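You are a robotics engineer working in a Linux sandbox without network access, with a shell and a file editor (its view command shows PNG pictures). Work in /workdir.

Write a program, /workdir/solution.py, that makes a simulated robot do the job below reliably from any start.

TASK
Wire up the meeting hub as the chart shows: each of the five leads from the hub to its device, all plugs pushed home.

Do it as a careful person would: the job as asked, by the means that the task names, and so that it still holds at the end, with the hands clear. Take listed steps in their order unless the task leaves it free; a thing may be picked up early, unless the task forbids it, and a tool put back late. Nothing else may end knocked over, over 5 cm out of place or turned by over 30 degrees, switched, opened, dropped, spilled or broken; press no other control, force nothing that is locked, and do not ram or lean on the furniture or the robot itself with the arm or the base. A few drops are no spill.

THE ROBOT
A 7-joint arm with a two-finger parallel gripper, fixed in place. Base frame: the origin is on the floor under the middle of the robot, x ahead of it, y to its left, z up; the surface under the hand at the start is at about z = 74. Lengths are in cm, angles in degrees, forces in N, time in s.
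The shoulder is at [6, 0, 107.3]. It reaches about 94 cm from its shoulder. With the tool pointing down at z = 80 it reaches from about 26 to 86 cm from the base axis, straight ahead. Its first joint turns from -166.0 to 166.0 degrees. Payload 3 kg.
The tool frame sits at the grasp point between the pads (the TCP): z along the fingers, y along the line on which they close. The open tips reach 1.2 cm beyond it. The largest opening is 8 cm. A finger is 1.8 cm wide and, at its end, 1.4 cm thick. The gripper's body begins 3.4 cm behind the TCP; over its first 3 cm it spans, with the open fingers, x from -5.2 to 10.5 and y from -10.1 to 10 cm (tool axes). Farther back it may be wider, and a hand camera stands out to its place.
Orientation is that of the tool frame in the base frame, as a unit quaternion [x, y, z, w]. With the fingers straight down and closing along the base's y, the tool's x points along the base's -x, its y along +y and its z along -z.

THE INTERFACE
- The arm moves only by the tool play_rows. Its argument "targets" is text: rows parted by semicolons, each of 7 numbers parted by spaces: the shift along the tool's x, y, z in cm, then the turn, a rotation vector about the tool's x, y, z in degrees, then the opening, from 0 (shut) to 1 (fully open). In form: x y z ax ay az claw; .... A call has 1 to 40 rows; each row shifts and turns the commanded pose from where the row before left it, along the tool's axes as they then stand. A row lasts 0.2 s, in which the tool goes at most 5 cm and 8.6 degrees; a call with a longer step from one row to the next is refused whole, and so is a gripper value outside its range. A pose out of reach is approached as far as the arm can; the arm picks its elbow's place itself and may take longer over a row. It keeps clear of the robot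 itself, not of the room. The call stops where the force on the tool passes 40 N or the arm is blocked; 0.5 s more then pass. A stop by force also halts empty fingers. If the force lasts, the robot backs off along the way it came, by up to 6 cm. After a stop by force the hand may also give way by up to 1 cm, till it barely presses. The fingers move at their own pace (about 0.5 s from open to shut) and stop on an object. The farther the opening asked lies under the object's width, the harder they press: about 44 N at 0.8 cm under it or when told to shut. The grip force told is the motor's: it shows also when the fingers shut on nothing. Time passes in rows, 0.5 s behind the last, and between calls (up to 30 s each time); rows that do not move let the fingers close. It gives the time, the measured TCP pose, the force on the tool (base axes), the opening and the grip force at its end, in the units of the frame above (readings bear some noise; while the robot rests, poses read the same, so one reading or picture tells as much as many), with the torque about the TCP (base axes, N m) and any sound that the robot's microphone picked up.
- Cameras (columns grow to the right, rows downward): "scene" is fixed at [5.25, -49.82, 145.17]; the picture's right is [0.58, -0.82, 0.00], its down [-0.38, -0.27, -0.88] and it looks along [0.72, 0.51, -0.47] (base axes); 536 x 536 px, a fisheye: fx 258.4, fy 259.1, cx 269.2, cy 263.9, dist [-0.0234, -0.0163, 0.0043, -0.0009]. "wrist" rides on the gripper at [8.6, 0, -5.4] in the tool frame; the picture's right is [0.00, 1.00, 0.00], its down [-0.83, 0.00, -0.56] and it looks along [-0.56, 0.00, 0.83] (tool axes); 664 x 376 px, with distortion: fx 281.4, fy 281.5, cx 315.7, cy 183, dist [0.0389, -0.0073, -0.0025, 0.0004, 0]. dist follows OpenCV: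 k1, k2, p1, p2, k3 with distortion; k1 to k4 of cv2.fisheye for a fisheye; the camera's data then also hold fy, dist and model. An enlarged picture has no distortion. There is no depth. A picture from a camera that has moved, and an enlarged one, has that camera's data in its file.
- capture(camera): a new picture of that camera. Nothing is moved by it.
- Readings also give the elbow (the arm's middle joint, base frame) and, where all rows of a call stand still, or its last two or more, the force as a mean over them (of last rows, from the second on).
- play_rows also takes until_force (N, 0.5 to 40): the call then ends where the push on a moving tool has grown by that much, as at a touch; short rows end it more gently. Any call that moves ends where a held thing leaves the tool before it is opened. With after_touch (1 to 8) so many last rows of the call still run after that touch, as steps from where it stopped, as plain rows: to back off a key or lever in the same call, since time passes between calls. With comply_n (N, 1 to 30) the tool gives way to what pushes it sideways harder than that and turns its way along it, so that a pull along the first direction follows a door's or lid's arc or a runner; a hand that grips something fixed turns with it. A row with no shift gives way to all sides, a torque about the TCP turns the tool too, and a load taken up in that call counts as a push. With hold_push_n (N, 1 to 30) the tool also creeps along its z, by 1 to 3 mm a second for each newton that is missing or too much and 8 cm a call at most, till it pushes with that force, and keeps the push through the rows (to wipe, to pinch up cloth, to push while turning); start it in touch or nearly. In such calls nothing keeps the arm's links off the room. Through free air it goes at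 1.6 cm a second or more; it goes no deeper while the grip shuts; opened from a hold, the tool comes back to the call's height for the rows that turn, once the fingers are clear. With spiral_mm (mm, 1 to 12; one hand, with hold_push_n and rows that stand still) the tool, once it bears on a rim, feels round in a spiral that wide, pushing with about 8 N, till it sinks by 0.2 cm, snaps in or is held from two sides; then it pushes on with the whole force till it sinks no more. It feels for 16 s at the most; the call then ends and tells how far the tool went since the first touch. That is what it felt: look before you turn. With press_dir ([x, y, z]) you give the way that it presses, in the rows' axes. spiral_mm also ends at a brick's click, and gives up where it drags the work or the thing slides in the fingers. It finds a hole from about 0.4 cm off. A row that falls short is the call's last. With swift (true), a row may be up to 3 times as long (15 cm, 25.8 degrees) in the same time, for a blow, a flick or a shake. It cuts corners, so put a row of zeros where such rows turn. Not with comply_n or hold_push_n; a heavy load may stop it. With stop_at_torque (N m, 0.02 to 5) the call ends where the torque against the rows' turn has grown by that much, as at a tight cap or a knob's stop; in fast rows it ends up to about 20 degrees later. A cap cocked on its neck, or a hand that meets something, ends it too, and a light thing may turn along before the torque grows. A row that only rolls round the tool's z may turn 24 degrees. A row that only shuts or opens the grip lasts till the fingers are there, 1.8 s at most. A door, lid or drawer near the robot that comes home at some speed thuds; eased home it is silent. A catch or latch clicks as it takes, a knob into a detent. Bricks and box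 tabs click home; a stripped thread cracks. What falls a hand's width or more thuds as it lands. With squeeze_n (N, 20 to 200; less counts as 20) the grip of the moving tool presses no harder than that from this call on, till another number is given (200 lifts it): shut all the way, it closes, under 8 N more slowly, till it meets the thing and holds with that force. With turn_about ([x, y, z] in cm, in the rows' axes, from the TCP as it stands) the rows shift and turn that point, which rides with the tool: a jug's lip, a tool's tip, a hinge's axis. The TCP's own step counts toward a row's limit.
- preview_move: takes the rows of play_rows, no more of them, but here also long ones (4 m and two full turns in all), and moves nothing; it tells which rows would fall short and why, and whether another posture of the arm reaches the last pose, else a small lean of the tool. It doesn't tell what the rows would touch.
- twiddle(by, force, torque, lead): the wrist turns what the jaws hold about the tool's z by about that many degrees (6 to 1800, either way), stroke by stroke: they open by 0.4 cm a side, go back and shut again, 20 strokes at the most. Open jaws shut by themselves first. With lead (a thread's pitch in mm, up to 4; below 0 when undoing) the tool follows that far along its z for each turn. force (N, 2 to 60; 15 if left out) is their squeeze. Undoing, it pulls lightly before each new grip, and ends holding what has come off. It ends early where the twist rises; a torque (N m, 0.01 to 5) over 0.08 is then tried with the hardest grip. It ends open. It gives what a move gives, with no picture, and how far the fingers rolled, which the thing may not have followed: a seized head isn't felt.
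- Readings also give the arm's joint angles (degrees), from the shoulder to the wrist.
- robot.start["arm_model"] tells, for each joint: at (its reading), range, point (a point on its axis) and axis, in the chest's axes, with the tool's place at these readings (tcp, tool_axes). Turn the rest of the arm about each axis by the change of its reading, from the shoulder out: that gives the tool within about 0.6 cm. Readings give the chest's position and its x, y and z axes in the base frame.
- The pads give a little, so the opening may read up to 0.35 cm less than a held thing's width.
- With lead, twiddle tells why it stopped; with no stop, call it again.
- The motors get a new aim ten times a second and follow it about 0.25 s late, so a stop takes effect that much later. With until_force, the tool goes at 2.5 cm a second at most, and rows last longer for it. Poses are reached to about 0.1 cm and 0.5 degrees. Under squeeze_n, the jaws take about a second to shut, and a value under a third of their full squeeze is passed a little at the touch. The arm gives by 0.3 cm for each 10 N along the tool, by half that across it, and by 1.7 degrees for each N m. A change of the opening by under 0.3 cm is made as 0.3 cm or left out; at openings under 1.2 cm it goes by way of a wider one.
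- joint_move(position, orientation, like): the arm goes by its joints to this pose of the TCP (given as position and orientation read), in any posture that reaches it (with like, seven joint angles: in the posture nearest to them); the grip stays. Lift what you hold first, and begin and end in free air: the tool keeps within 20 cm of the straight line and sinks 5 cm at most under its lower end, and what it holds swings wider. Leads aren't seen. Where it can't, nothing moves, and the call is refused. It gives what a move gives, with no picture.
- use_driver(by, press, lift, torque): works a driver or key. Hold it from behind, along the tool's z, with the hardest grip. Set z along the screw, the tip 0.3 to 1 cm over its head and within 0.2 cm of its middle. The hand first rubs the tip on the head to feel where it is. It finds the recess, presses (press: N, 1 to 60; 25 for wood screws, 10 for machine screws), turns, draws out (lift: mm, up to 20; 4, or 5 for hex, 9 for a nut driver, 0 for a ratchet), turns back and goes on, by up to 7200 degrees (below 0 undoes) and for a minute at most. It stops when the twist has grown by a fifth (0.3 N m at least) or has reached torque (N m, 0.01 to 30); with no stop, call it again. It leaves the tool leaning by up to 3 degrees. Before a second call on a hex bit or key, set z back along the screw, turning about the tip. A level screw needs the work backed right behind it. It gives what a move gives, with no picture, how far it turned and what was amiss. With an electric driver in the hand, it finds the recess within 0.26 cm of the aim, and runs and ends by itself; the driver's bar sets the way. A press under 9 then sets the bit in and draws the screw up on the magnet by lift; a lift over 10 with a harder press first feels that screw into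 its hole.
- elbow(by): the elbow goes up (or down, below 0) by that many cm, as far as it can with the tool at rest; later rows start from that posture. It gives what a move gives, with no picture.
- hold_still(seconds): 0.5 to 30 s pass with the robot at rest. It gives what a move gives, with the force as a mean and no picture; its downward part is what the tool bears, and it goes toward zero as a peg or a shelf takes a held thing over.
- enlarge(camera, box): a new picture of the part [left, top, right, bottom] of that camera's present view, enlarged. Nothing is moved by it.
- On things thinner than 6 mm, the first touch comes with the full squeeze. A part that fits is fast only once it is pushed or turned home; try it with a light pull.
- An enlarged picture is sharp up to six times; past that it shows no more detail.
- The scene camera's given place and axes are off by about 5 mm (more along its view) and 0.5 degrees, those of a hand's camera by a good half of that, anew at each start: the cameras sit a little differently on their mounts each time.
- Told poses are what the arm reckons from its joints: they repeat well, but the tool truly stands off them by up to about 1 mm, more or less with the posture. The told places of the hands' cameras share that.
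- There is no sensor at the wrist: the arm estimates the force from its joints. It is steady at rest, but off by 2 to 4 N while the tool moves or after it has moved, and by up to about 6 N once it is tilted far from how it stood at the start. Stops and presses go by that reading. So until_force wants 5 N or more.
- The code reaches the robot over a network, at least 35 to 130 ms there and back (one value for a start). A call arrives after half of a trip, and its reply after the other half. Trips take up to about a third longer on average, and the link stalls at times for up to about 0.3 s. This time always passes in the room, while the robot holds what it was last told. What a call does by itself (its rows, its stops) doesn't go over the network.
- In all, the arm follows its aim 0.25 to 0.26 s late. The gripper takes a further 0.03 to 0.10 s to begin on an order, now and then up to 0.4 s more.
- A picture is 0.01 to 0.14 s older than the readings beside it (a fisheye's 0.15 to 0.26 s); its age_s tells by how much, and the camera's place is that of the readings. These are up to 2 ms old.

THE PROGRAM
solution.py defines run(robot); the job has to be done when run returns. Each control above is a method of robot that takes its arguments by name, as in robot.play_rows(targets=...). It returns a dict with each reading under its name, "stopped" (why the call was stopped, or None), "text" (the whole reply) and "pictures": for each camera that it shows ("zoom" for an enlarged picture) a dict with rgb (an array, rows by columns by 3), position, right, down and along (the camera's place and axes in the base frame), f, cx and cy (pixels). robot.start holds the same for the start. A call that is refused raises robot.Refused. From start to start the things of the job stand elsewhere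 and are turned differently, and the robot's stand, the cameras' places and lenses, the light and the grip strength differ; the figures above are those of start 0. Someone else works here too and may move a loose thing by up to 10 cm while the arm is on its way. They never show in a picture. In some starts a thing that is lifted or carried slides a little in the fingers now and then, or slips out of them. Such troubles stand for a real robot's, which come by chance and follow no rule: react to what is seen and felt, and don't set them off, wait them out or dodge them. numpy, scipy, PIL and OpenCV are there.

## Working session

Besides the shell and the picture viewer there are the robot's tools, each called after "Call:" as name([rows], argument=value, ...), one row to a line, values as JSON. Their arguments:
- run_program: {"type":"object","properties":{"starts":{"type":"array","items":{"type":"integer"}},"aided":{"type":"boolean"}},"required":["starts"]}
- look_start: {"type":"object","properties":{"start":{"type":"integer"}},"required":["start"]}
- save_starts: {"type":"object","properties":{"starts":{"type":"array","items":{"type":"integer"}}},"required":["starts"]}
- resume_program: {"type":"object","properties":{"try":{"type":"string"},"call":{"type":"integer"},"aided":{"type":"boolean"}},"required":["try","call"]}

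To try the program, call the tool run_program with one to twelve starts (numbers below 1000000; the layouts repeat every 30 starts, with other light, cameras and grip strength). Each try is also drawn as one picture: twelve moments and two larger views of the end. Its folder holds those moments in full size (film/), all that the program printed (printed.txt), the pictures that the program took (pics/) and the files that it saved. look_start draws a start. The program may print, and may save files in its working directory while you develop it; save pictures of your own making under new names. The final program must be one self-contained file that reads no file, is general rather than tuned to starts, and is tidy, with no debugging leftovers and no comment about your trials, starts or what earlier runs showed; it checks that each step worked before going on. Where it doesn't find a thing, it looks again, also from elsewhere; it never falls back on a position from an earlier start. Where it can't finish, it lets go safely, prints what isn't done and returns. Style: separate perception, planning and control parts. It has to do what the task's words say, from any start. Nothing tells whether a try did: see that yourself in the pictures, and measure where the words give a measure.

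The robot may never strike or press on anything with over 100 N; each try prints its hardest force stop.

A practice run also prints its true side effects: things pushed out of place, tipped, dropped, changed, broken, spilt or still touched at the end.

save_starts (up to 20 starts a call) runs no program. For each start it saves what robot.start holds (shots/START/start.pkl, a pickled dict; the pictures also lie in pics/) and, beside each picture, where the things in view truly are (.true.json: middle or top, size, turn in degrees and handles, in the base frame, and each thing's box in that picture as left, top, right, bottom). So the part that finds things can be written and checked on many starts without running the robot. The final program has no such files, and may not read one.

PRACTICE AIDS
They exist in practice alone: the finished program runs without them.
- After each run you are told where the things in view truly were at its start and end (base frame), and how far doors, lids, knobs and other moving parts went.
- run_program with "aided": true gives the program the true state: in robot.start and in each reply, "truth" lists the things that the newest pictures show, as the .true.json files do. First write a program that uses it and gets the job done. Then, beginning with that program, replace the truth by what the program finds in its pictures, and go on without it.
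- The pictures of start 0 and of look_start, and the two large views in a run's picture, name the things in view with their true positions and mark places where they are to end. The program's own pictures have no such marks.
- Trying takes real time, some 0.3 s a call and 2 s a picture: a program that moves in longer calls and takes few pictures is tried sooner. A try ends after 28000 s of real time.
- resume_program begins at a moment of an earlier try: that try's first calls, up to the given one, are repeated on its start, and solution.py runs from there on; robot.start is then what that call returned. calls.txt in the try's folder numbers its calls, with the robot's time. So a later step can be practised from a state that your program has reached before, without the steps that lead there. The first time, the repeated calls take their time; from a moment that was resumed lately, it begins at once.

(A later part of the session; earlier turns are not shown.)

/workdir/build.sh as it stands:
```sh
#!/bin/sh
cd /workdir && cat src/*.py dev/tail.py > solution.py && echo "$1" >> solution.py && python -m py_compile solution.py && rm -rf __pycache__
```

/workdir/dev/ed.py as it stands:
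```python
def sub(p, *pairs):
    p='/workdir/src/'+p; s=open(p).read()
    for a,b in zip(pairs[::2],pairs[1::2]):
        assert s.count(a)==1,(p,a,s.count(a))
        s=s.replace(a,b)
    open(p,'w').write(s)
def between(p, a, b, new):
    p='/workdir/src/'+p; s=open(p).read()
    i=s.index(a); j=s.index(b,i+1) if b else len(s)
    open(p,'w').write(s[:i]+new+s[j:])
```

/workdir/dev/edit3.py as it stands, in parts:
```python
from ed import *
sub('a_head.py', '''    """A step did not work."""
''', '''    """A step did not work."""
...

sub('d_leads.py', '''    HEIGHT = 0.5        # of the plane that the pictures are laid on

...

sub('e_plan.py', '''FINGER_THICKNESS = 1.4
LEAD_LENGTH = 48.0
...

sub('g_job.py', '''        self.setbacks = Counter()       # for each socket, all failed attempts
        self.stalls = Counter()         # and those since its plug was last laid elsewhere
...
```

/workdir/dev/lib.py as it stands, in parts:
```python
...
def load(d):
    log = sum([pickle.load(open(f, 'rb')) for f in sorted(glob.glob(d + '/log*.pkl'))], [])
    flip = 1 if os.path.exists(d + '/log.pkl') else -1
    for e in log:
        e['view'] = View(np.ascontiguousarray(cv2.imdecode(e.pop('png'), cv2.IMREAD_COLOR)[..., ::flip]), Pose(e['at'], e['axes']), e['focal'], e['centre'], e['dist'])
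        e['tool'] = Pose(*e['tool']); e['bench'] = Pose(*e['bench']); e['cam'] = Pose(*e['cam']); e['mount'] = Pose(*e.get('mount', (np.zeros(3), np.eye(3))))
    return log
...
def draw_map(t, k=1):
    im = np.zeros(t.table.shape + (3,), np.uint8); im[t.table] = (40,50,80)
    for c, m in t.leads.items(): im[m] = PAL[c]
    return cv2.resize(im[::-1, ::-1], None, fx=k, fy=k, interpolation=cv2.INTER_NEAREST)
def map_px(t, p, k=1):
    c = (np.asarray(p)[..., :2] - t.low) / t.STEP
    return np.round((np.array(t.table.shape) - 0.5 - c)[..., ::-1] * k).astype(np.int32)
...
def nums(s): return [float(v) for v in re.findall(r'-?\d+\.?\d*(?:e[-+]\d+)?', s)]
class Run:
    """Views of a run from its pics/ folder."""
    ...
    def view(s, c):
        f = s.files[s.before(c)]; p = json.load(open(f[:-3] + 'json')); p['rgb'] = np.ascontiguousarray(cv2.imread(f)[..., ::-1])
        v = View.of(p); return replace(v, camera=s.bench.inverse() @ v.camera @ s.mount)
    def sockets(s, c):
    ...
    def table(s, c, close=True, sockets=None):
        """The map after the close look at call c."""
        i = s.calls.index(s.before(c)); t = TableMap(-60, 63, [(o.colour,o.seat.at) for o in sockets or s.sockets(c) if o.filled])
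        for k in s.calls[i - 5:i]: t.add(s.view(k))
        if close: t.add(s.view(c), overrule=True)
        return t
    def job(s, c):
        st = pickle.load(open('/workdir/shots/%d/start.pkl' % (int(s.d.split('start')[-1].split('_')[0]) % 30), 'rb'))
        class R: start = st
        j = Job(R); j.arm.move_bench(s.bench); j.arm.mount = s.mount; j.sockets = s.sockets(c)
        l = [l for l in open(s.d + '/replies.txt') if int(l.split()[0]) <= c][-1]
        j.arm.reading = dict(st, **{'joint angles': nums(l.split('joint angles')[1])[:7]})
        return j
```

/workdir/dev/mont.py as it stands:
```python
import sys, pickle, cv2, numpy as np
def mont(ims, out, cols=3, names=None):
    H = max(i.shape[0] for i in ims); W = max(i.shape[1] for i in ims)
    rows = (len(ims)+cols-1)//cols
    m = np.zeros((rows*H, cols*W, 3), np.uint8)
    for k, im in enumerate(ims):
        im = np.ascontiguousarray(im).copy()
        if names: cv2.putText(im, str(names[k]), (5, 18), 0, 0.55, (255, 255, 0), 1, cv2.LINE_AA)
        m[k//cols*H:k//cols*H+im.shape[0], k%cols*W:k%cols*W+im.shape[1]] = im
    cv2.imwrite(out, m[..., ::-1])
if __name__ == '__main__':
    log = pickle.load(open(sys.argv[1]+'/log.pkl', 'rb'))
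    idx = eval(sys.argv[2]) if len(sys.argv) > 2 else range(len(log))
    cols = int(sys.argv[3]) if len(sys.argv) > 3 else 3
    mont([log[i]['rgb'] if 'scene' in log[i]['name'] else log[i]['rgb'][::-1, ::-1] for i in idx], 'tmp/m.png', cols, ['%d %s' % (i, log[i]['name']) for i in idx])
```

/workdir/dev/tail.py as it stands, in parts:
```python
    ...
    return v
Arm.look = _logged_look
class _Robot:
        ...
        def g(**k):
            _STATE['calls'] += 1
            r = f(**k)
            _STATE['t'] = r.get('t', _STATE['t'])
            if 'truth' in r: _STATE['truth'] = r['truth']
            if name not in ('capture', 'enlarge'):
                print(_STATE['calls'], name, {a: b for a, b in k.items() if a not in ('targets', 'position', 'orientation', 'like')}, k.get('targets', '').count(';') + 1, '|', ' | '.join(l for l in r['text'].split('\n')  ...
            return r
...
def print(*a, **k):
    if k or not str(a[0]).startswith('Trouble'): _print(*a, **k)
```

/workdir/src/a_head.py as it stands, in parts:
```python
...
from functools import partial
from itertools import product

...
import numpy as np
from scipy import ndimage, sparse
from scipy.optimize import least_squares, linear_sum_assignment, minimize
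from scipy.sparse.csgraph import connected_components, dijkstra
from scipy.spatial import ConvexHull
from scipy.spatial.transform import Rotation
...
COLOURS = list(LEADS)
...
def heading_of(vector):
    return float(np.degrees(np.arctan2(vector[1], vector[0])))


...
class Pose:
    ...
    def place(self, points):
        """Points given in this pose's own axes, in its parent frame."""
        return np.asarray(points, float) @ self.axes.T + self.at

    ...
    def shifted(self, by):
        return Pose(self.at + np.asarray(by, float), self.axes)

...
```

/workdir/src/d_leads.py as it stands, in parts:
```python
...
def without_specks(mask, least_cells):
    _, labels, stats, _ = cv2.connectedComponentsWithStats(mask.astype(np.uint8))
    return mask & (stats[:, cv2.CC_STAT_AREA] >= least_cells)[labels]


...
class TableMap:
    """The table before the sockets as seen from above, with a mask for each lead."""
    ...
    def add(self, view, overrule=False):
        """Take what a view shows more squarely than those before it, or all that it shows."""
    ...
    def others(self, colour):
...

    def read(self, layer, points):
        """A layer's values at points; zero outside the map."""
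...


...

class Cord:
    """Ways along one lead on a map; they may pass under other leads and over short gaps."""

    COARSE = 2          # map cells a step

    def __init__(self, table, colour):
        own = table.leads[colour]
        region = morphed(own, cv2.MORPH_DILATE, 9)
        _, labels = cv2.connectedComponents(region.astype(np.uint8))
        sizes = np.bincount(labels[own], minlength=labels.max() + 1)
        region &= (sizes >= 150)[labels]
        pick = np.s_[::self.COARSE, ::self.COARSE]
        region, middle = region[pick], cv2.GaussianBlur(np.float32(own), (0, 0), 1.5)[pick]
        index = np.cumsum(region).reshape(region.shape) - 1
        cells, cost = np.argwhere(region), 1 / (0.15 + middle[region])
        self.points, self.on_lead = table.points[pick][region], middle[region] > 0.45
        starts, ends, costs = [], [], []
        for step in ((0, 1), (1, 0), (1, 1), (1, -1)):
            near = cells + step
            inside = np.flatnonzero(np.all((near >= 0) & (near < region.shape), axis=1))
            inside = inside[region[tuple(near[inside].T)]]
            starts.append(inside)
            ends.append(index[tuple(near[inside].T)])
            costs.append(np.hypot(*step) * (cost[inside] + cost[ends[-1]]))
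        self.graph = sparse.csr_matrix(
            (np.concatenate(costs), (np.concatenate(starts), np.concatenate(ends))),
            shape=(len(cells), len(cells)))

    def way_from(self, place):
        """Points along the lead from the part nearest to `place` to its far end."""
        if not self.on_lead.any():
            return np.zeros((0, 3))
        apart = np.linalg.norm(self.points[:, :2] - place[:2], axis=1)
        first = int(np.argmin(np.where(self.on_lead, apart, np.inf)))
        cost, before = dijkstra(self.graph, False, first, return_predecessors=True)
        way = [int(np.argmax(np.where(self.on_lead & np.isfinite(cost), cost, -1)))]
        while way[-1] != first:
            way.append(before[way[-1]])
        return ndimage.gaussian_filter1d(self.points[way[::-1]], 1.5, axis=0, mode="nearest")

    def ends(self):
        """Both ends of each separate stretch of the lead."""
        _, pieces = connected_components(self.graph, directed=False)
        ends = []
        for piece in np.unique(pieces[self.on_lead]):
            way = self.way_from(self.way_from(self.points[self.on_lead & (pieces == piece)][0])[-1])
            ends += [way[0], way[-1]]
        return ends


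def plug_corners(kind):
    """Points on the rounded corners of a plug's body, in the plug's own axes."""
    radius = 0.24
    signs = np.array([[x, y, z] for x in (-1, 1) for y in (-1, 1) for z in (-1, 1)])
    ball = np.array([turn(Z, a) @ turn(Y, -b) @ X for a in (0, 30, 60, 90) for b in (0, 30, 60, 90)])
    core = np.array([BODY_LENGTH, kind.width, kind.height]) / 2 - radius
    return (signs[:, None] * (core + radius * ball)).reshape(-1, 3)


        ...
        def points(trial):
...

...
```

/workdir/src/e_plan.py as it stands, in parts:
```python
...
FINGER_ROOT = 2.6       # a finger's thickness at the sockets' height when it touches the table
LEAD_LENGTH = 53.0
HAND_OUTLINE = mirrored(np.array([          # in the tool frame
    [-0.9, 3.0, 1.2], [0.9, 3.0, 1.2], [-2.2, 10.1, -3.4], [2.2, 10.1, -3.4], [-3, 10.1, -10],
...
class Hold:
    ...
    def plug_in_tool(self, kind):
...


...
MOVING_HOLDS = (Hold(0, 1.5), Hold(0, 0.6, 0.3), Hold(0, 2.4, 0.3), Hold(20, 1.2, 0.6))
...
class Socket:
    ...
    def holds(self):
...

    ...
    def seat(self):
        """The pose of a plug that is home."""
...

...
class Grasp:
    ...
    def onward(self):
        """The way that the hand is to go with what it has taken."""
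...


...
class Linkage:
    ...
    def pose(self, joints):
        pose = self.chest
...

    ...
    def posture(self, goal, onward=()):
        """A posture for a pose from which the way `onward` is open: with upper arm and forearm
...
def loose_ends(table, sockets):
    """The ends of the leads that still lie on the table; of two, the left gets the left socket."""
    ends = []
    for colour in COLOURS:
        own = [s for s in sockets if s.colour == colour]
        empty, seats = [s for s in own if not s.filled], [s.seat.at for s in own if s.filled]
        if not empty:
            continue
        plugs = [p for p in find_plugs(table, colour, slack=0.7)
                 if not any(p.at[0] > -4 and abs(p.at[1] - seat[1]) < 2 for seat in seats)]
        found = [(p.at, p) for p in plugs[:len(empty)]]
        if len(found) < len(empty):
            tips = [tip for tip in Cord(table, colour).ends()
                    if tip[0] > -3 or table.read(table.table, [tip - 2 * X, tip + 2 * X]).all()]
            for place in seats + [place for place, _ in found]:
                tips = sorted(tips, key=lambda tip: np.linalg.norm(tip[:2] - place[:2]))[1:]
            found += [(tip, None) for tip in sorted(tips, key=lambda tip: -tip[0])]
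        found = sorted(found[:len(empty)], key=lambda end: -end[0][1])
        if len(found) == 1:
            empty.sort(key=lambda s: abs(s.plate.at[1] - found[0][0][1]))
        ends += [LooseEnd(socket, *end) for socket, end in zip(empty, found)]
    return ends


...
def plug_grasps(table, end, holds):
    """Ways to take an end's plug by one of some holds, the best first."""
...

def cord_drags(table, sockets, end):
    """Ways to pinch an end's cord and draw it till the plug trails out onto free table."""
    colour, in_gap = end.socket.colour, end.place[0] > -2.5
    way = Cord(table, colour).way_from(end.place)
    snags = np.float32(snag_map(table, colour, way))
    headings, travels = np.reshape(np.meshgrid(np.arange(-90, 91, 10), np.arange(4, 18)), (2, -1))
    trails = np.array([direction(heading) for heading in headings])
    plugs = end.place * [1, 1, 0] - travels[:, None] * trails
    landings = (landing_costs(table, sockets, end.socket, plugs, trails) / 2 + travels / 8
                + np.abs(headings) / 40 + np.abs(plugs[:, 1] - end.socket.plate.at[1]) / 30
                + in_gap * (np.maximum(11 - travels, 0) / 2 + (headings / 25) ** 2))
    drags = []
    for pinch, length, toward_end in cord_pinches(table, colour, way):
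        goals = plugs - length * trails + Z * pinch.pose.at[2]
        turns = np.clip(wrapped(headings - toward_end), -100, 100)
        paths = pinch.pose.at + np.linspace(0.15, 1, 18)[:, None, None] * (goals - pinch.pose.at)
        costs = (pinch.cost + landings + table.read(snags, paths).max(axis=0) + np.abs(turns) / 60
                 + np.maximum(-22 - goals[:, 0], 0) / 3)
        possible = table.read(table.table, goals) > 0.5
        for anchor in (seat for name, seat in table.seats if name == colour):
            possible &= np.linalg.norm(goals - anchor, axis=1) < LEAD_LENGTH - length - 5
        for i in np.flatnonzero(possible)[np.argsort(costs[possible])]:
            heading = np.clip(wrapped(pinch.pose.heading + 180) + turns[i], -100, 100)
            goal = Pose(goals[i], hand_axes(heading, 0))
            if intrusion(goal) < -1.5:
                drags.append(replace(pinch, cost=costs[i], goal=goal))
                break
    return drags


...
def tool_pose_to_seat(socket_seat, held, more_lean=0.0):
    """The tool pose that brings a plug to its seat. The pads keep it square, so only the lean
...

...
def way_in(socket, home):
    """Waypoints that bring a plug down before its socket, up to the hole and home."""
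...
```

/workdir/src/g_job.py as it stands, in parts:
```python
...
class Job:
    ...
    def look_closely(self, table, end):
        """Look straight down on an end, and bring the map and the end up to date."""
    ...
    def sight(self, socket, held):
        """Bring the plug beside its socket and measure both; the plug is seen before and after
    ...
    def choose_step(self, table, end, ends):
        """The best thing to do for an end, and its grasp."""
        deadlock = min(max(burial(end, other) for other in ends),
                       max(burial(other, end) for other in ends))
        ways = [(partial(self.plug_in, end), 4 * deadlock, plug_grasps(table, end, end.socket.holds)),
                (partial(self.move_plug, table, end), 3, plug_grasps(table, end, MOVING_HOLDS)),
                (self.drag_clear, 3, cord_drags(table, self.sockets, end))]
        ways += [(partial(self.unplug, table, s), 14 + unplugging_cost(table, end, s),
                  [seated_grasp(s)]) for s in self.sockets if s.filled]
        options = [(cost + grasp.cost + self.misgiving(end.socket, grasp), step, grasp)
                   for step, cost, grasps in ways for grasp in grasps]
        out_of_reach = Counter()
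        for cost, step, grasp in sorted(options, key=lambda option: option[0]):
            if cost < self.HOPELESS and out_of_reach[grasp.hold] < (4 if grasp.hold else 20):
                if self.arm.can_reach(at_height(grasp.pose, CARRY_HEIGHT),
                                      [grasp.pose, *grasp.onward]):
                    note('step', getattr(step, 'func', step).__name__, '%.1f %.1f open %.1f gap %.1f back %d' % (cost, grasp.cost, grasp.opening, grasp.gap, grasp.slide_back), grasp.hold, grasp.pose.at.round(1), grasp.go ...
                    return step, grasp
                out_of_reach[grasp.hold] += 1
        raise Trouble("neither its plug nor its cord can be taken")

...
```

View /workdir/tmp/m.png

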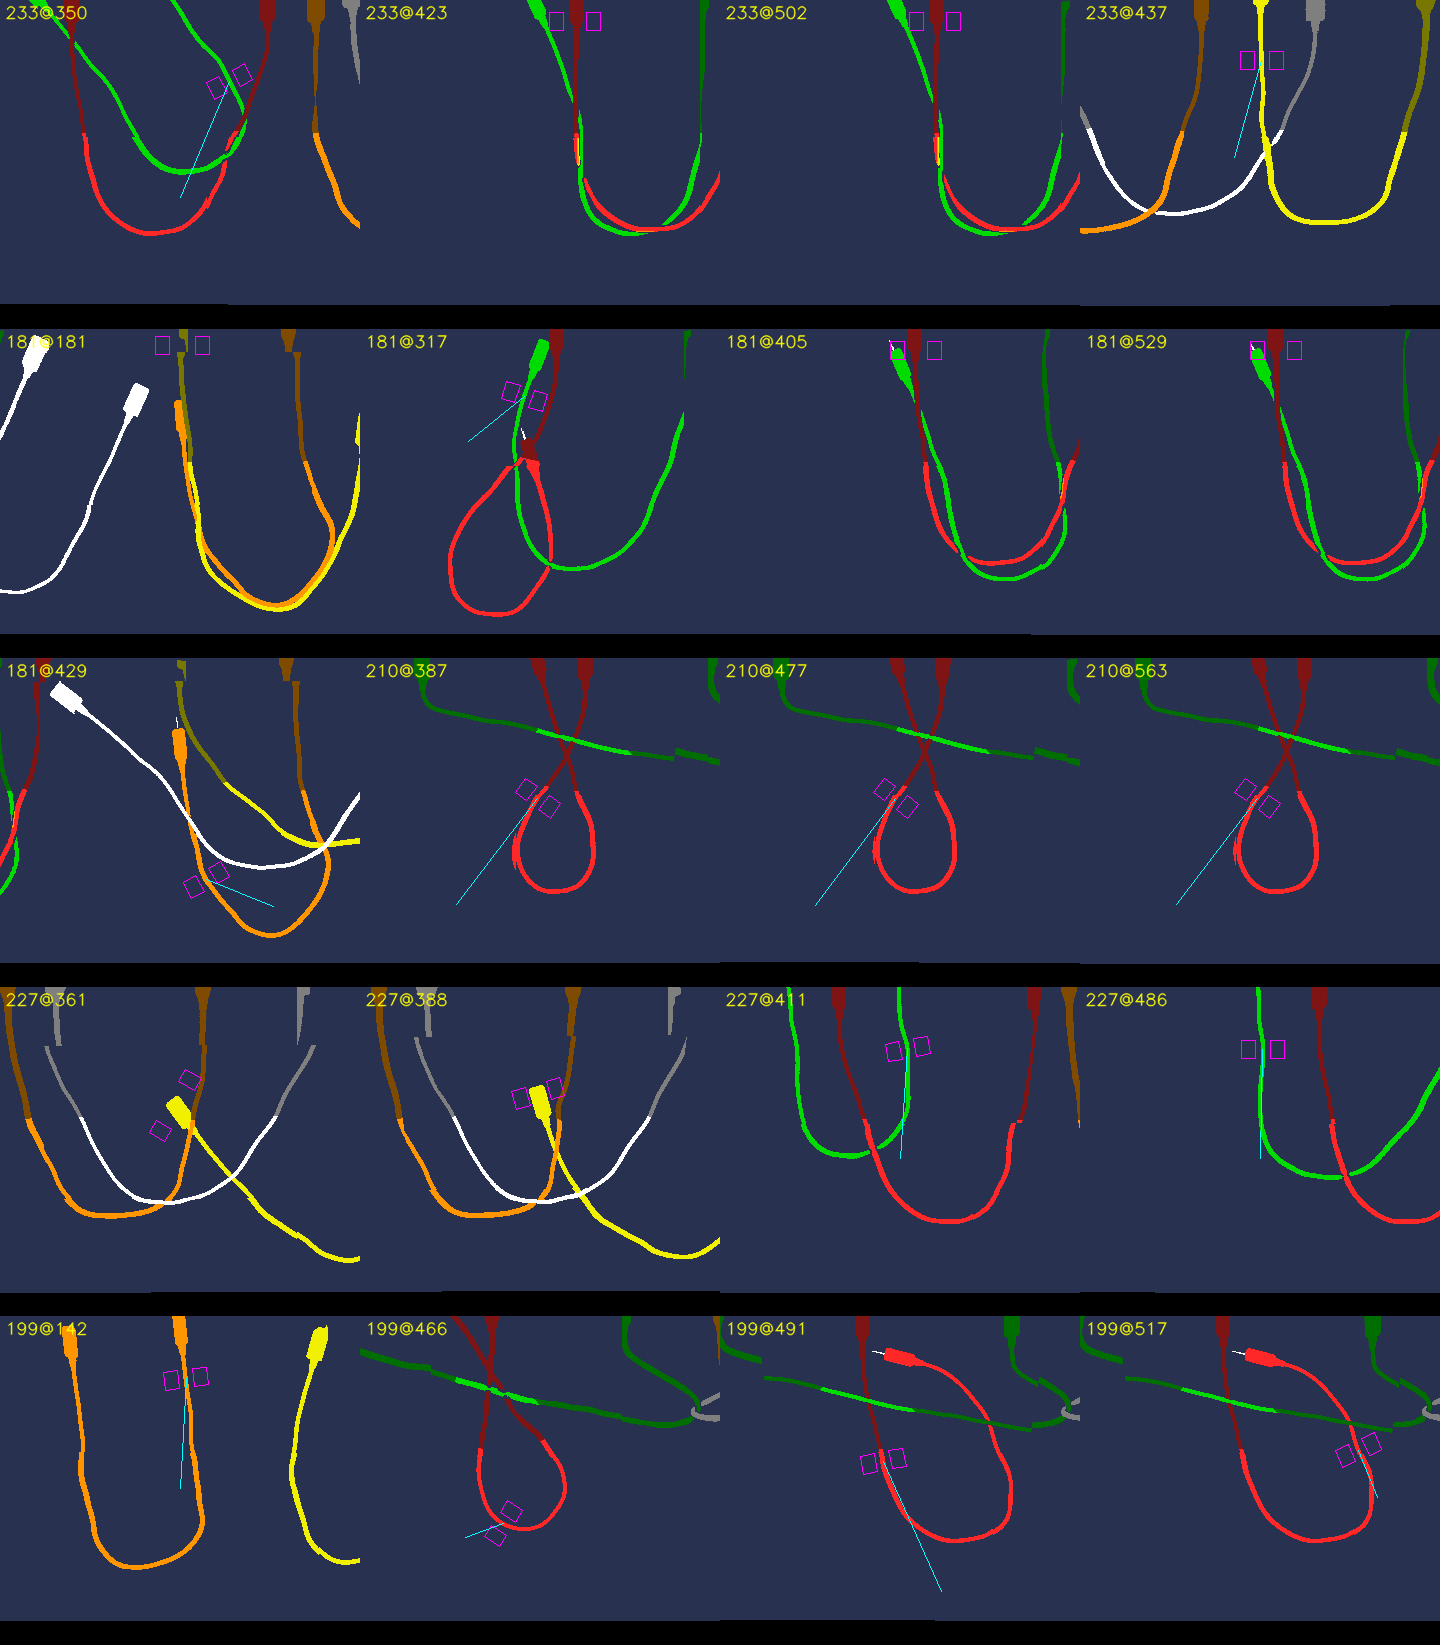

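```bash
cd /workdir/dev && cat > edit4.py <<'EOF'
from ed import *
between('d_leads.py', 'class Cord:', 'def plug_corners(', '''class Cord:
    """Follows one lead on a map: straight on at crossings, under other leads, over short gaps."""

    STRIDE = 0.25

    def __init__(self, table, colour):
        self.table, self.mask = table, without_specks(table.leads[colour], 40)
        self.own, others = (np.minimum(cv2.GaussianBlur(np.float32(mask), (0, 0), 2.0) / 0.7, 1)
                            for mask in (self.mask, table.others(colour)))
        self.likely = np.maximum(self.own, 0.5 * others)

    def follow(self, place, heading):
        """Points along the lead, from a place on it onward."""
        kinks, bends = np.reshape(np.meshgrid(range(-24, 25, 6), range(-28, 29, 4)), (2, -1, 1))
        turns = kinks + bends * self.STRIDE * np.arange(14)
        way = [place * [1, 1, 0]]
        for _ in range(130):
            angles = np.radians(heading + turns)
            arcs = way[-1] + self.STRIDE * np.cumsum(
                np.stack([np.cos(angles), np.sin(angles), 0 * angles], axis=-1), axis=1)
            best = np.argmax(self.table.read(self.likely, arcs).mean(axis=1, keepdims=True)
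                             - np.abs(kinks) / 250 - np.abs(bends) / 200)
            if self.table.read(self.own, arcs[best, 1:]).max() < 0.5:
                break
            way.append(arcs[best, 1])
            heading += turns[best, 1]
        return np.array(way)

    def strands(self):
        """The separate stretches of the lead, each from end to end."""
        cells, strands = self.table.points[::2, ::2][self.mask[::2, ::2]] * [1, 1, 0], []
        while len(cells):
            around = cells[np.linalg.norm(cells - cells[0], axis=1) < 1.3]
            middle = around.mean(axis=0)
            heading = heading_of(np.linalg.svd(around - middle)[2][0])
            way = np.vstack([self.follow(middle, heading + 180)[:0:-1], self.follow(middle, heading)])
            covered = KDTree(np.vstack([way, cells[0]])).query(cells)[0] < 1.3
            if covered.sum() > 45:
                strands.append(way)
            cells = cells[~covered]
        return strands

    def way_from(self, place):
        """Points along the lead from the part nearest to `place` to its far end."""
        way = min(self.strands(), key=lambda s: KDTree(s).query(place)[0], default=place[None])
        nearest = KDTree(way).query(place)[1]
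        return max(way[nearest:], way[nearest::-1], key=len)


''')
sub('a_head.py', 'from scipy import ndimage, sparse', 'from scipy import ndimage', 'from scipy.sparse.csgraph import connected_components, dijkstra\n', '', 'import ConvexHull', 'import ConvexHull, KDTree')
sub('e_plan.py', '''            tips = [tip for tip in Cord(table, colour).ends()
''', '''            tips = [tip for way in Cord(table, colour).strands() for tip in way[[0, -1]]
''', '''    way = Cord(table, colour).way_from(end.place)
''', '''    cord = Cord(table, colour)
    way = cord.follow(end.place, end.plug.heading + 180) if end.plug else cord.way_from(end.place)
''')
EOF
python edit4.py; cat > c2.py <<'EOF'
# strands on all recorded survey maps; lists odd ones
from lib import *
import time
ims=[];names=[];n=0
for s in sys.argv[1].split():
    r=Run(s); seen=set()
    for l in [l for l in r.notes if ' END ' in l][:16]:
        c=int(l[1:].split()[0]); f='/workdir/tmp/tab_%s_%d.pkl'%(r.d.split('/')[-1],c)
        so=r.sockets(c)
        if os.path.exists(f):
            t=TableMap(-60,63,[(o.colour,o.seat.at) for o in so if o.filled]); m=np.unpackbits(pickle.load(open(f,'rb')),axis=0).astype(bool)
            t.leads=dict(zip(COLOURS,m[:5])); t.table,t.hanging=m[5:7]
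        else:
            t=r.table(c,False); pickle.dump(np.packbits([*t.leads.values(),t.table,t.hanging],axis=0),open(f,'wb'))
        ends=loose_ends(t,so)
        for col in COLOURS:
            k=sum(not o.filled for o in so if o.colour==col)
            if not k: continue
            n+=1
            st=Cord(t,col).strands(); L=[len(w)/2 for w in st]; es=[e for e in ends if e.socket.colour==col]
            cut=t.leads[col][:8].any()
            odd=len(es)!=k or any(e.plug is None and e.place[0]<-1.5 for e in es) or (not cut and (len(st)!=1 or not 42<L[0]<58))
            key=(col,tuple(tuple((e.place/2).round()) for e in es))
            if odd and key not in seen:
                seen.add(key)
                im=np.ascontiguousarray(draw_map(t))
                for w in st: cv2.polylines(im,[map_px(t,w)],False,(0,0,255),1)
                for e in es: cv2.circle(im,tuple(map(int,map_px(t,e.place))),12 if e.plug else 20,(255,0,255),2)
                u=int(map_px(t,t.points[t.leads[col]].mean(0))[0]); ims.append(cv2.resize(np.pad(im,((0,0),(200,200),(0,0)))[:,u:u+400],None,fx=.7,fy=.7,interpolation=cv2.INTER_AREA)); names.append('%s@%d %s %s'%(s,c,col[0],[int(v) for v in L]))
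print(n,len(ims))
mont(ims[:25],'/workdir/tmp/m.png',5,names[:25])
EOF
timeout 570 python c2.py "181 194 199 200 210 227 233 238"
```

```text
357 42
```

View /workdir/tmp/m.png

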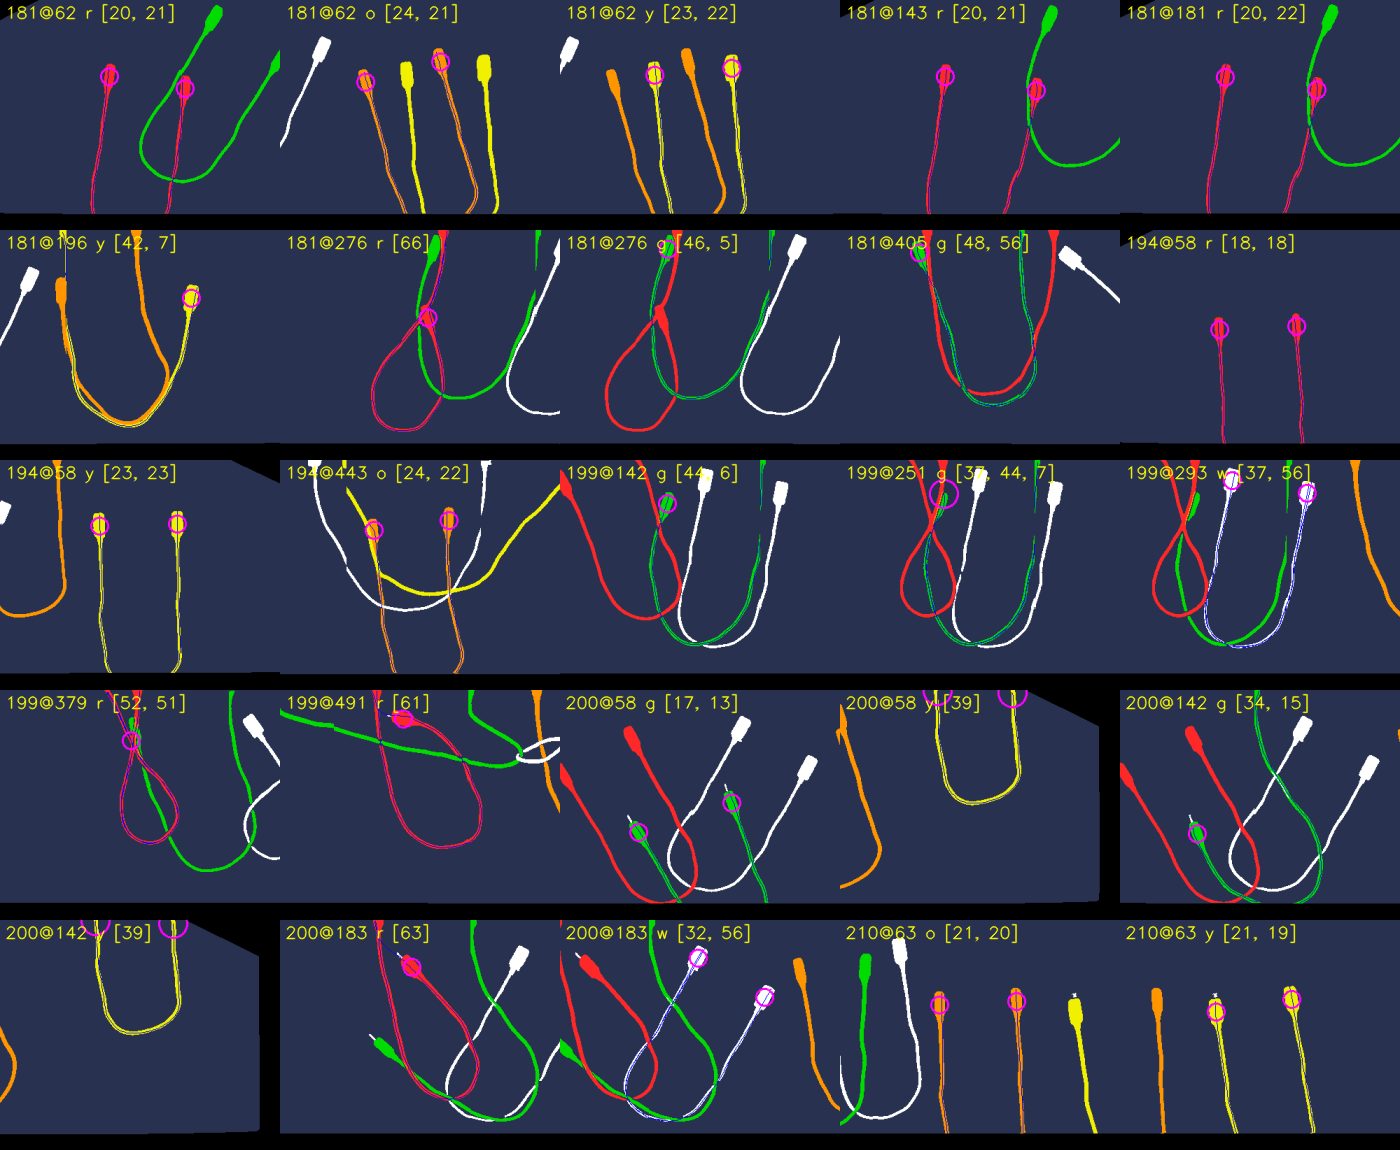

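```bash
cd /workdir/dev && cat > edit5.py <<'EOF'
from ed import *
sub('d_leads.py', '''    def way_from(self, place):''', '''    def tips(self):
        """The places where the lead ends or is lost from sight."""
        strands, tips = self.strands(), []
        for way in strands:
            for tip in way[[0, -1]]:
                passed = [point for other in strands if other is not way for point in other[8:-8]]
                if all(np.linalg.norm(tip - point) > 1.5 for point in passed + tips):
                    tips.append(tip)
        return tips

    def way_from(self, place):''')
sub('e_plan.py', '''[tip for way in Cord(table, colour).strands() for tip in way[[0, -1]]
''', '''[tip for tip in Cord(table, colour).tips()
''', '''            found += [(tip, None)''', '''            while len(found) + len(tips) >= len(empty) + 2:
                gap = min(combinations(tips, 2), key=lambda two: np.linalg.norm(two[0] - two[1]))
                tips = [tip for tip in tips if tip is not gap[0] and tip is not gap[1]]
            found += [(tip, None)''')
sub('a_head.py', 'import product', 'import combinations, product')
EOF
python edit5.py; sed -i 's/cut=t.leads\[col\]\[:8\]/cut=t.leads[col][:32]/; s/ or (not cut and (len(st)!=1 or not 42<L\[0\]<58))/ or (not cut and len(st)!=1 and any(e.plug is None for e in es))/' c2.py; timeout 300 python c2.py "181 194 199 200 210 227 233 238"; cp ../tmp/m.png ../tmp/m2.png; timeout 250 python c1.py "181:429,342 210:387,413 199:466,491 194:384,416,483 238:336,359,504"; grep -h -A3 "back [2-9]" ../runs/01[67]*/notes.txt | grep -v "grip\|plate" | cut -c1-110 | head -40
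```

```text
357 3
181 429 oH 7.2 gD -0.5 wH -2.7 || step drag_clear 10.5 7.5 open 1.5 gap 0.0 back 0 None [-22.6  -8.6   1.2] [-25.4 -15.3   1.2] 0 |  cpu 1.1
181 342 rH 11.1 oH 7.2 gD -0.5 wH -2.7 || step drag_clear 6.4 3.4 open 1.5 gap 0.0 back 0 None [-16.4  26.5   1.2] [-21.2  22.7   1.2] 0 |  cpu 1.0
210 387 rH -0.1 yH 4.2 || step drag_clear 10.5 7.5 open 1.5 gap 0.0 back 0 None [-14.5  25.6   1.2] [-25.9  34.    1.2] 0 |  cpu 0.8
210 413 rH -0.1 yH 4.2 || step plug_in 3.8 3.8 open 3.5 gap 0.5 back 4 Hold(lean=15, setback=2.4, cost=0.3) [-14.  -16.5   1.8] None 0 |  cpu 1.1
199 466 rH -0.1 || step drag_clear 11.3 8.3 open 1.5 gap 0.0 back 0 None [-13.7  20.1   1.2] [-27.5  34.7   1.2] 0 |  cpu 0.6
199 491 rH -0.4 || step drag_clear 9.7 6.7 open 1.5 gap 0.0 back 0 None [-13.3  12.4   1.2] [-18.2  10.5   1.2] 0 |  cpu 0.8
194 384 oH 1.9 oD -0.8 || step drag_clear 9.4 6.4 open 1.5 gap 0.0 back 0 None [ -6.2 -11.    1.2] [-15.2 -18.3   1.2] 0 |  cpu 0.7
194 416 oH 5.5 oD -0.8 || step drag_clear 6.5 3.5 open 1.5 gap 0.0 back 0 None [ -6.2 -21.5   1.2] [-16.  -18.5   1.2] 0 |  cpu 0.8
194 483 oH 5.5 || step drag_clear 9.8 6.8 open 1.5 gap 0.0 back 0 None [-24.4 -10.2   1.2] [-22.6 -24.9   1.2] 0 |  cpu 0.7
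238 336 oH -0.7 gD -0.6 gH -0.7 || step drag_clear 6.6 3.6 open 1.5 gap 0.0 back 0 None [-11.7  -5.9   1.2] [-20.   -3.8   1.2] 0 |  cpu 0.8
238 359 oH -0.7 gD -0.6 gH -0.7 || step drag_clear 7.2 4.2 open 1.5 gap 0.0 back 0 None [-10.5  19.8   1.2] [-23.6  19.8   1.2] 0 |  cpu 0.7
238 504 oH -0.7 || step drag_clear 6.5 3.5 open 1.5 gap 0.0 back 0 None [-11.2  -5.7   1.2] [-19.5  -3.7   1.2] 0 |  cpu 0.8
[62 58s] grasp 42 1.0 open 2.8 gap 0.0 back 7 Hold(lean=28, setback=2.85, cost=0.0)
[80 88s] fit 0.61
--
[104 120s] grasp 93 0.0 open 2.8 gap 0.0 back 2 Hold(lean=15, setback=2.1, cost=0.0)
[120 145s] fit 0.67
--
[143 177s] grasp 105 0.0 open 2.8 gap 0.0 back 2 Hold(lean=15, setback=2.1, cost=0.0)
[157 199s] fit 0.71
--
[180 230s] grasp 42 1.0 open 3.1 gap 0.0 back 7 Hold(lean=28, setback=2.85, cost=0.0)
[199 259s] fit 0.62
--
[221 289s] grasp 42 0.0 open 2.8 gap 0.0 back 2 Hold(lean=28, setback=2.85, cost=0.0)
[238 320s] fit 0.57
--
[289 403s] grasp 105 3.0 open 3.1 gap 0.5 back 7 Hold(lean=15, setback=2.1, cost=0.0)
[304 431s] fit 0.69
--
[328 462s] grasp 105 3.0 open 2.8 gap 0.5 back 7 Hold(lean=15, setback=2.1, cost=0.0)
[335 478s] TROUBLE stopped in row 4: the force on the tool changed by as much as was asked
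[352 500s] END the green lead at its device [-2.8 28.3  0.6] -2 0
[352 500s] grasp 21 0.8 open 1.9 gap 0.0 back 2 Hold(lean=28, setback=3.05, cost=0.3)
[373 528s] fit 0.61
--
[58 57s] grasp 30 1.0 open 2.8 gap 0.0 back 7 Hold(lean=28, setback=2.85, cost=0.0)
[79 91s] fit 0.57
--
[103 124s] grasp 105 1.0 open 2.8 gap 0.0 back 7 Hold(lean=15, setback=2.1, cost=0.0)
[120 152s] fit 0.68
--
[144 186s] grasp 75 1.0 open 2.8 gap 0.0 back 7 Hold(lean=15, setback=2.1, cost=0.0)
[161 212s] fit 0.66
--
[183 243s] grasp 42 0.0 open 3.3 gap 0.0 back 2 Hold(lean=28, setback=2.85, cost=0.0)
[201 278s] fit 0.51
--
[223 308s] grasp 42 1.0 open 2.8 gap 0.0 back 7 Hold(lean=28, setback=2.85, cost=0.0)
[240 335s] fit 0.59
--
[264 368s] grasp 84 2.0 open 3.3 gap 0.5 back 2 Hold(lean=15, setback=2.1, cost=0.0)
```

View /workdir/tmp/m2.png

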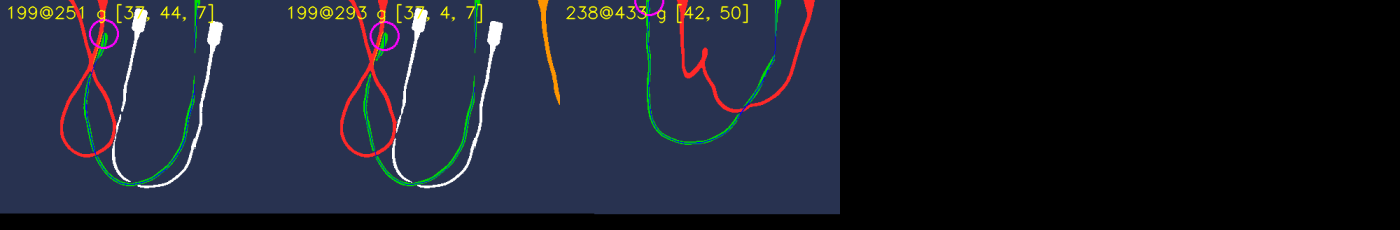

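View /workdir/tmp/m.png

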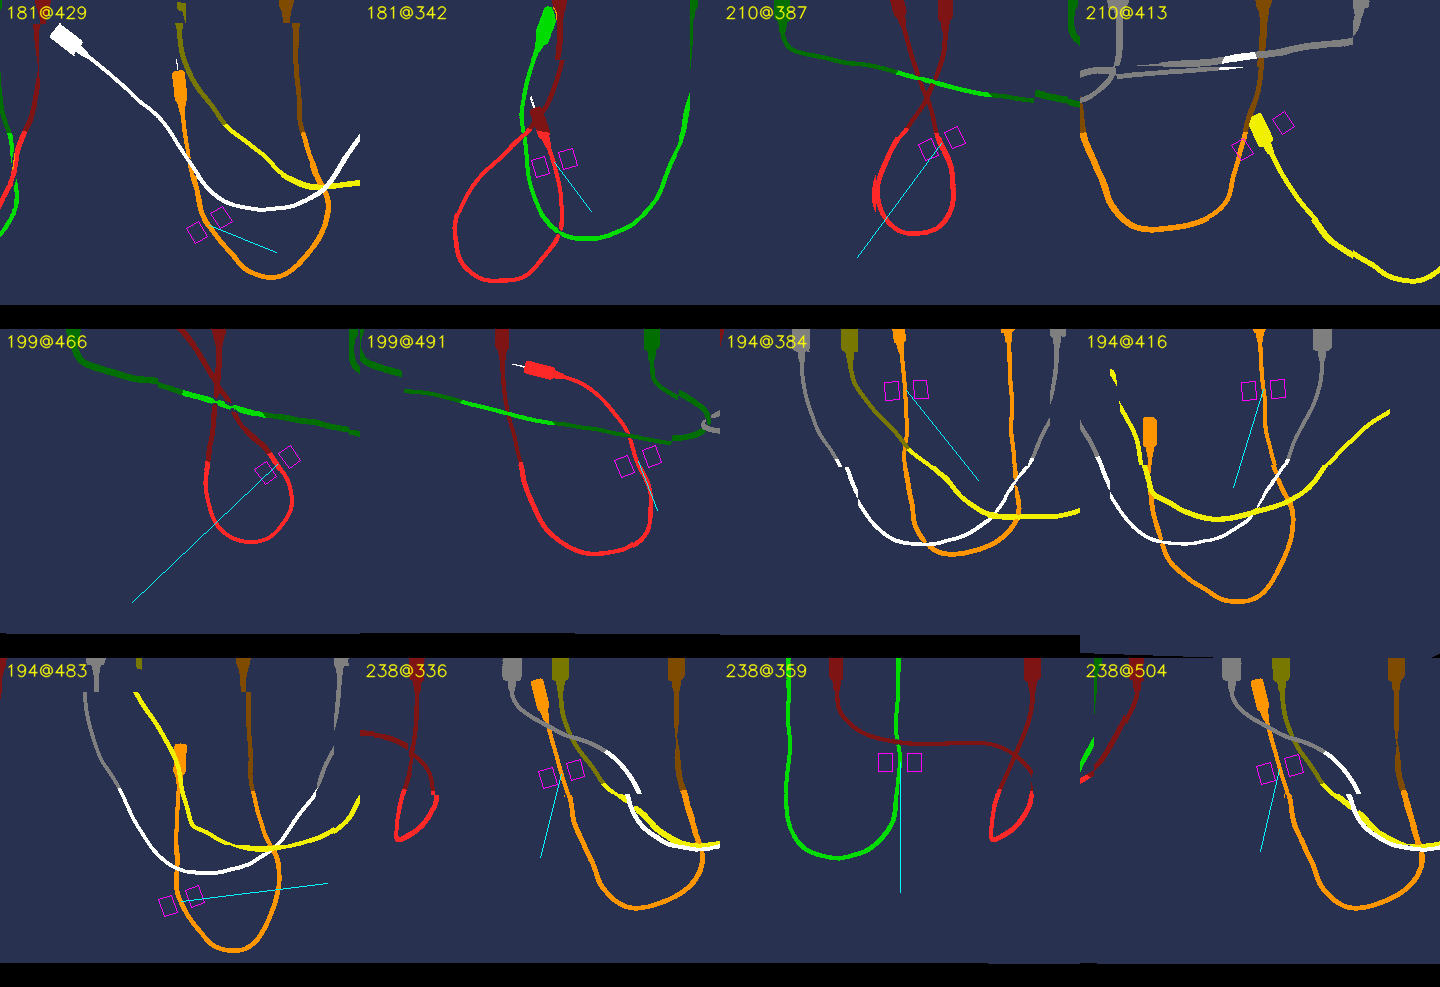

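```bash
cd /workdir/dev && cat > edit6.py <<'EOF'
from ed import *
sub('e_plan.py', '''def cord_drags(table, sockets, end):
    """Ways to pinch an end's cord and draw it till the plug trails out onto free table."""
''', '''def cord_drags(table, sockets, end, robot_place):
    """Ways to pinch an end's cord and draw it till the plug trails out onto free table."""
''', '''        costs = (pinch.cost + landings + table.read(snags, paths).max(axis=0) + np.abs(turns) / 60
                 + np.maximum(-22 - goals[:, 0], 0) / 3)
        possible = table.read(table.table, goals) > 0.5
''', '''        costs = pinch.cost + landings + table.read(snags, paths).max(axis=0) + np.abs(turns) / 60
        possible = ((table.read(table.table, goals) > 0.5)
                    & (np.linalg.norm(goals[:, :2] - robot_place[:2], axis=1) > LEAST_REACH))
''', '''LEAD_LENGTH = 53.0
''', '''LEAST_REACH = 33.0      # from the robot's axis, with the hand upright
LEAD_LENGTH = 53.0
''')
sub('g_job.py', 'cord_drags(table, self.sockets, end))]', 'cord_drags(table, self.sockets, end, self.arm.linkage.chest.at))]')
EOF
python edit6.py; cat > d2.py <<'EOF'
from lib import *
r=Run(181); c=429
j=r.job(c); t=r.table(c,False,j.sockets); ends=loose_ends(t,j.sockets); end=next(e for e in ends if e.socket is r.cur)
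j.visit_one_of=lambda p:None; j.arm.look=lambda at=None:r.view(c)
end=j.look_closely(t,end); print(end.place,end.plug and end.plug.heading)
for H in (end.socket.holds,MOVING_HOLDS): print([(round(g.cost,1),g.hold.setback) for g in plug_grasps(t,end,H)][:8])
print([l for l in r.notes if l.startswith('[429')])
EOF
timeout 100 python d2.py; timeout 250 python c1.py "181:429 194:483"
```

```text
[-8.77189188 -5.72378522  0.6       ] 6.076910231458541
[]
[]
['[429 596s] END the orange lead at the hub [-8.8 -5.7  0.6] 6 0', '[429 596s] grasp 105 3.0 open 2.8 gap 0.5 back 3 Hold(lean=15, setback=2.1, cost=0.0)']
181 429 oH 7.2 gD -0.5 wH -2.7 || step drag_clear 8.9 5.9 open 1.5 gap 0.0 back 0 None [-22.6  -8.6   1.2] [-28.9 -17.3   1.2] 0 |  cpu 1.1
194 483 oH 5.5 || step drag_clear 9.1 6.1 open 1.5 gap 0.0 back 0 None [-23.5  -9.9   1.2] [-29.2  -6.8   1.2] 0 |  cpu 0.7
```

```bash
cd /workdir/dev && python -c "
from ed import *
sub('e_plan.py','(0, half + 0.7)','(0, half + 0.5)')" && cat > k7.py <<'EOF'
from lib import *
for s in '181 194 199 200 210 227 233 238'.split():
    r=Run(s); J=np.array([nums(l.split('joint angles')[1])[:7] for l in open(r.d+'/replies.txt')])
    print(s, r.bench.at.round(), round(r.bench.heading), J[:,0].max(), (J[:,0]>115).sum(), end=' ')
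    if J[:,0].max()>110:
        j=r.job(60); L=j.arm.linkage; o=j.sockets[0]
        held=o.holds[0].plug_in_tool(o.kind); home=tool_pose_to_seat(o.seat,held)
        for a in (5.8,-5.8):
            p=L.posture(home.shifted([-4.5,a,3.5]),way_in(o,home)); print(None if p is None else p.round(),end=' ')
        for q in J[J[:,0]>115][:3]:
            g=L.pose(q); p=L.posture(g); print('\n  ',g.at.round(),q.round(),None if p is None else p.round(),end='')
    print()
EOF
timeout 300 python k7.py
```

```text
181 [68.  2. 74.] 0 76.5 0 
194 [43. 53. 74.] 45 118.7 7 [105.  60. -18.  72. -13.  33.  63.] [106.  48. -24.  99. -11.  17.  58.] 
   [-16.  43.   7.] [117.  49. -25.  98. -12.  20.  66.] [115.  48. -23.  98. -16.  20.  68.]
   [-16.  43.   7.] [117.  49. -25.  98. -12.  20.  66.] [115.  48. -23.  98. -16.  20.  68.]
   [-16.  43.   3.] [116.  54. -24.  96. -12.  17.  67.] [115.  53. -23.  96. -15.  18.  69.]
199 [58. -3. 74.] 0 80.8 0 
200 [43. 53. 74.] 45 105.7 0 
210 [63. 17. 74.] 0 76.7 0 
227 [40. 49. 74.] 45 122.0 7 [112.  54. -21.  84. -13.  28.  68.] [114.  44. -28. 108. -11.  13.  62.] 
   [-21.  40.   7.] [121.  36. -25. 120. -38.   5.  78.] [115.  35. -19. 119. -49.   8.  86.]
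   [-21.  40.   7.] [121.  36. -25. 120. -38.   5.  78.] [115.  35. -19. 118. -49.   8.  86.]
   [-22.  40.   6.] [122.  39. -26. 119. -38.   4.  78.] [115.  37. -19. 117. -51.   7.  88.]
233 [68.  2. 74.] 0 66.9 0 
238 [68.  2. 74.] 0 80.2 0 
```

```bash
cd /workdir && sed -i "s/\[_pickle.dump(_LOG.*100)\]; note/note/; s/^Arm.look = _logged_look//" dev/tail.py && grep -n "note('wall'" dev/tail.py && ./build.sh "Job.MOST_ROUNDS = 32" && df -h . | tail -1; du -sh runs
```

```text
37:        note('wall', round(_time.time() - t0), 'cpu', round(_time.process_time()))
/dev/vda        252G  2.4G   79G   3% /
902M	runs
```

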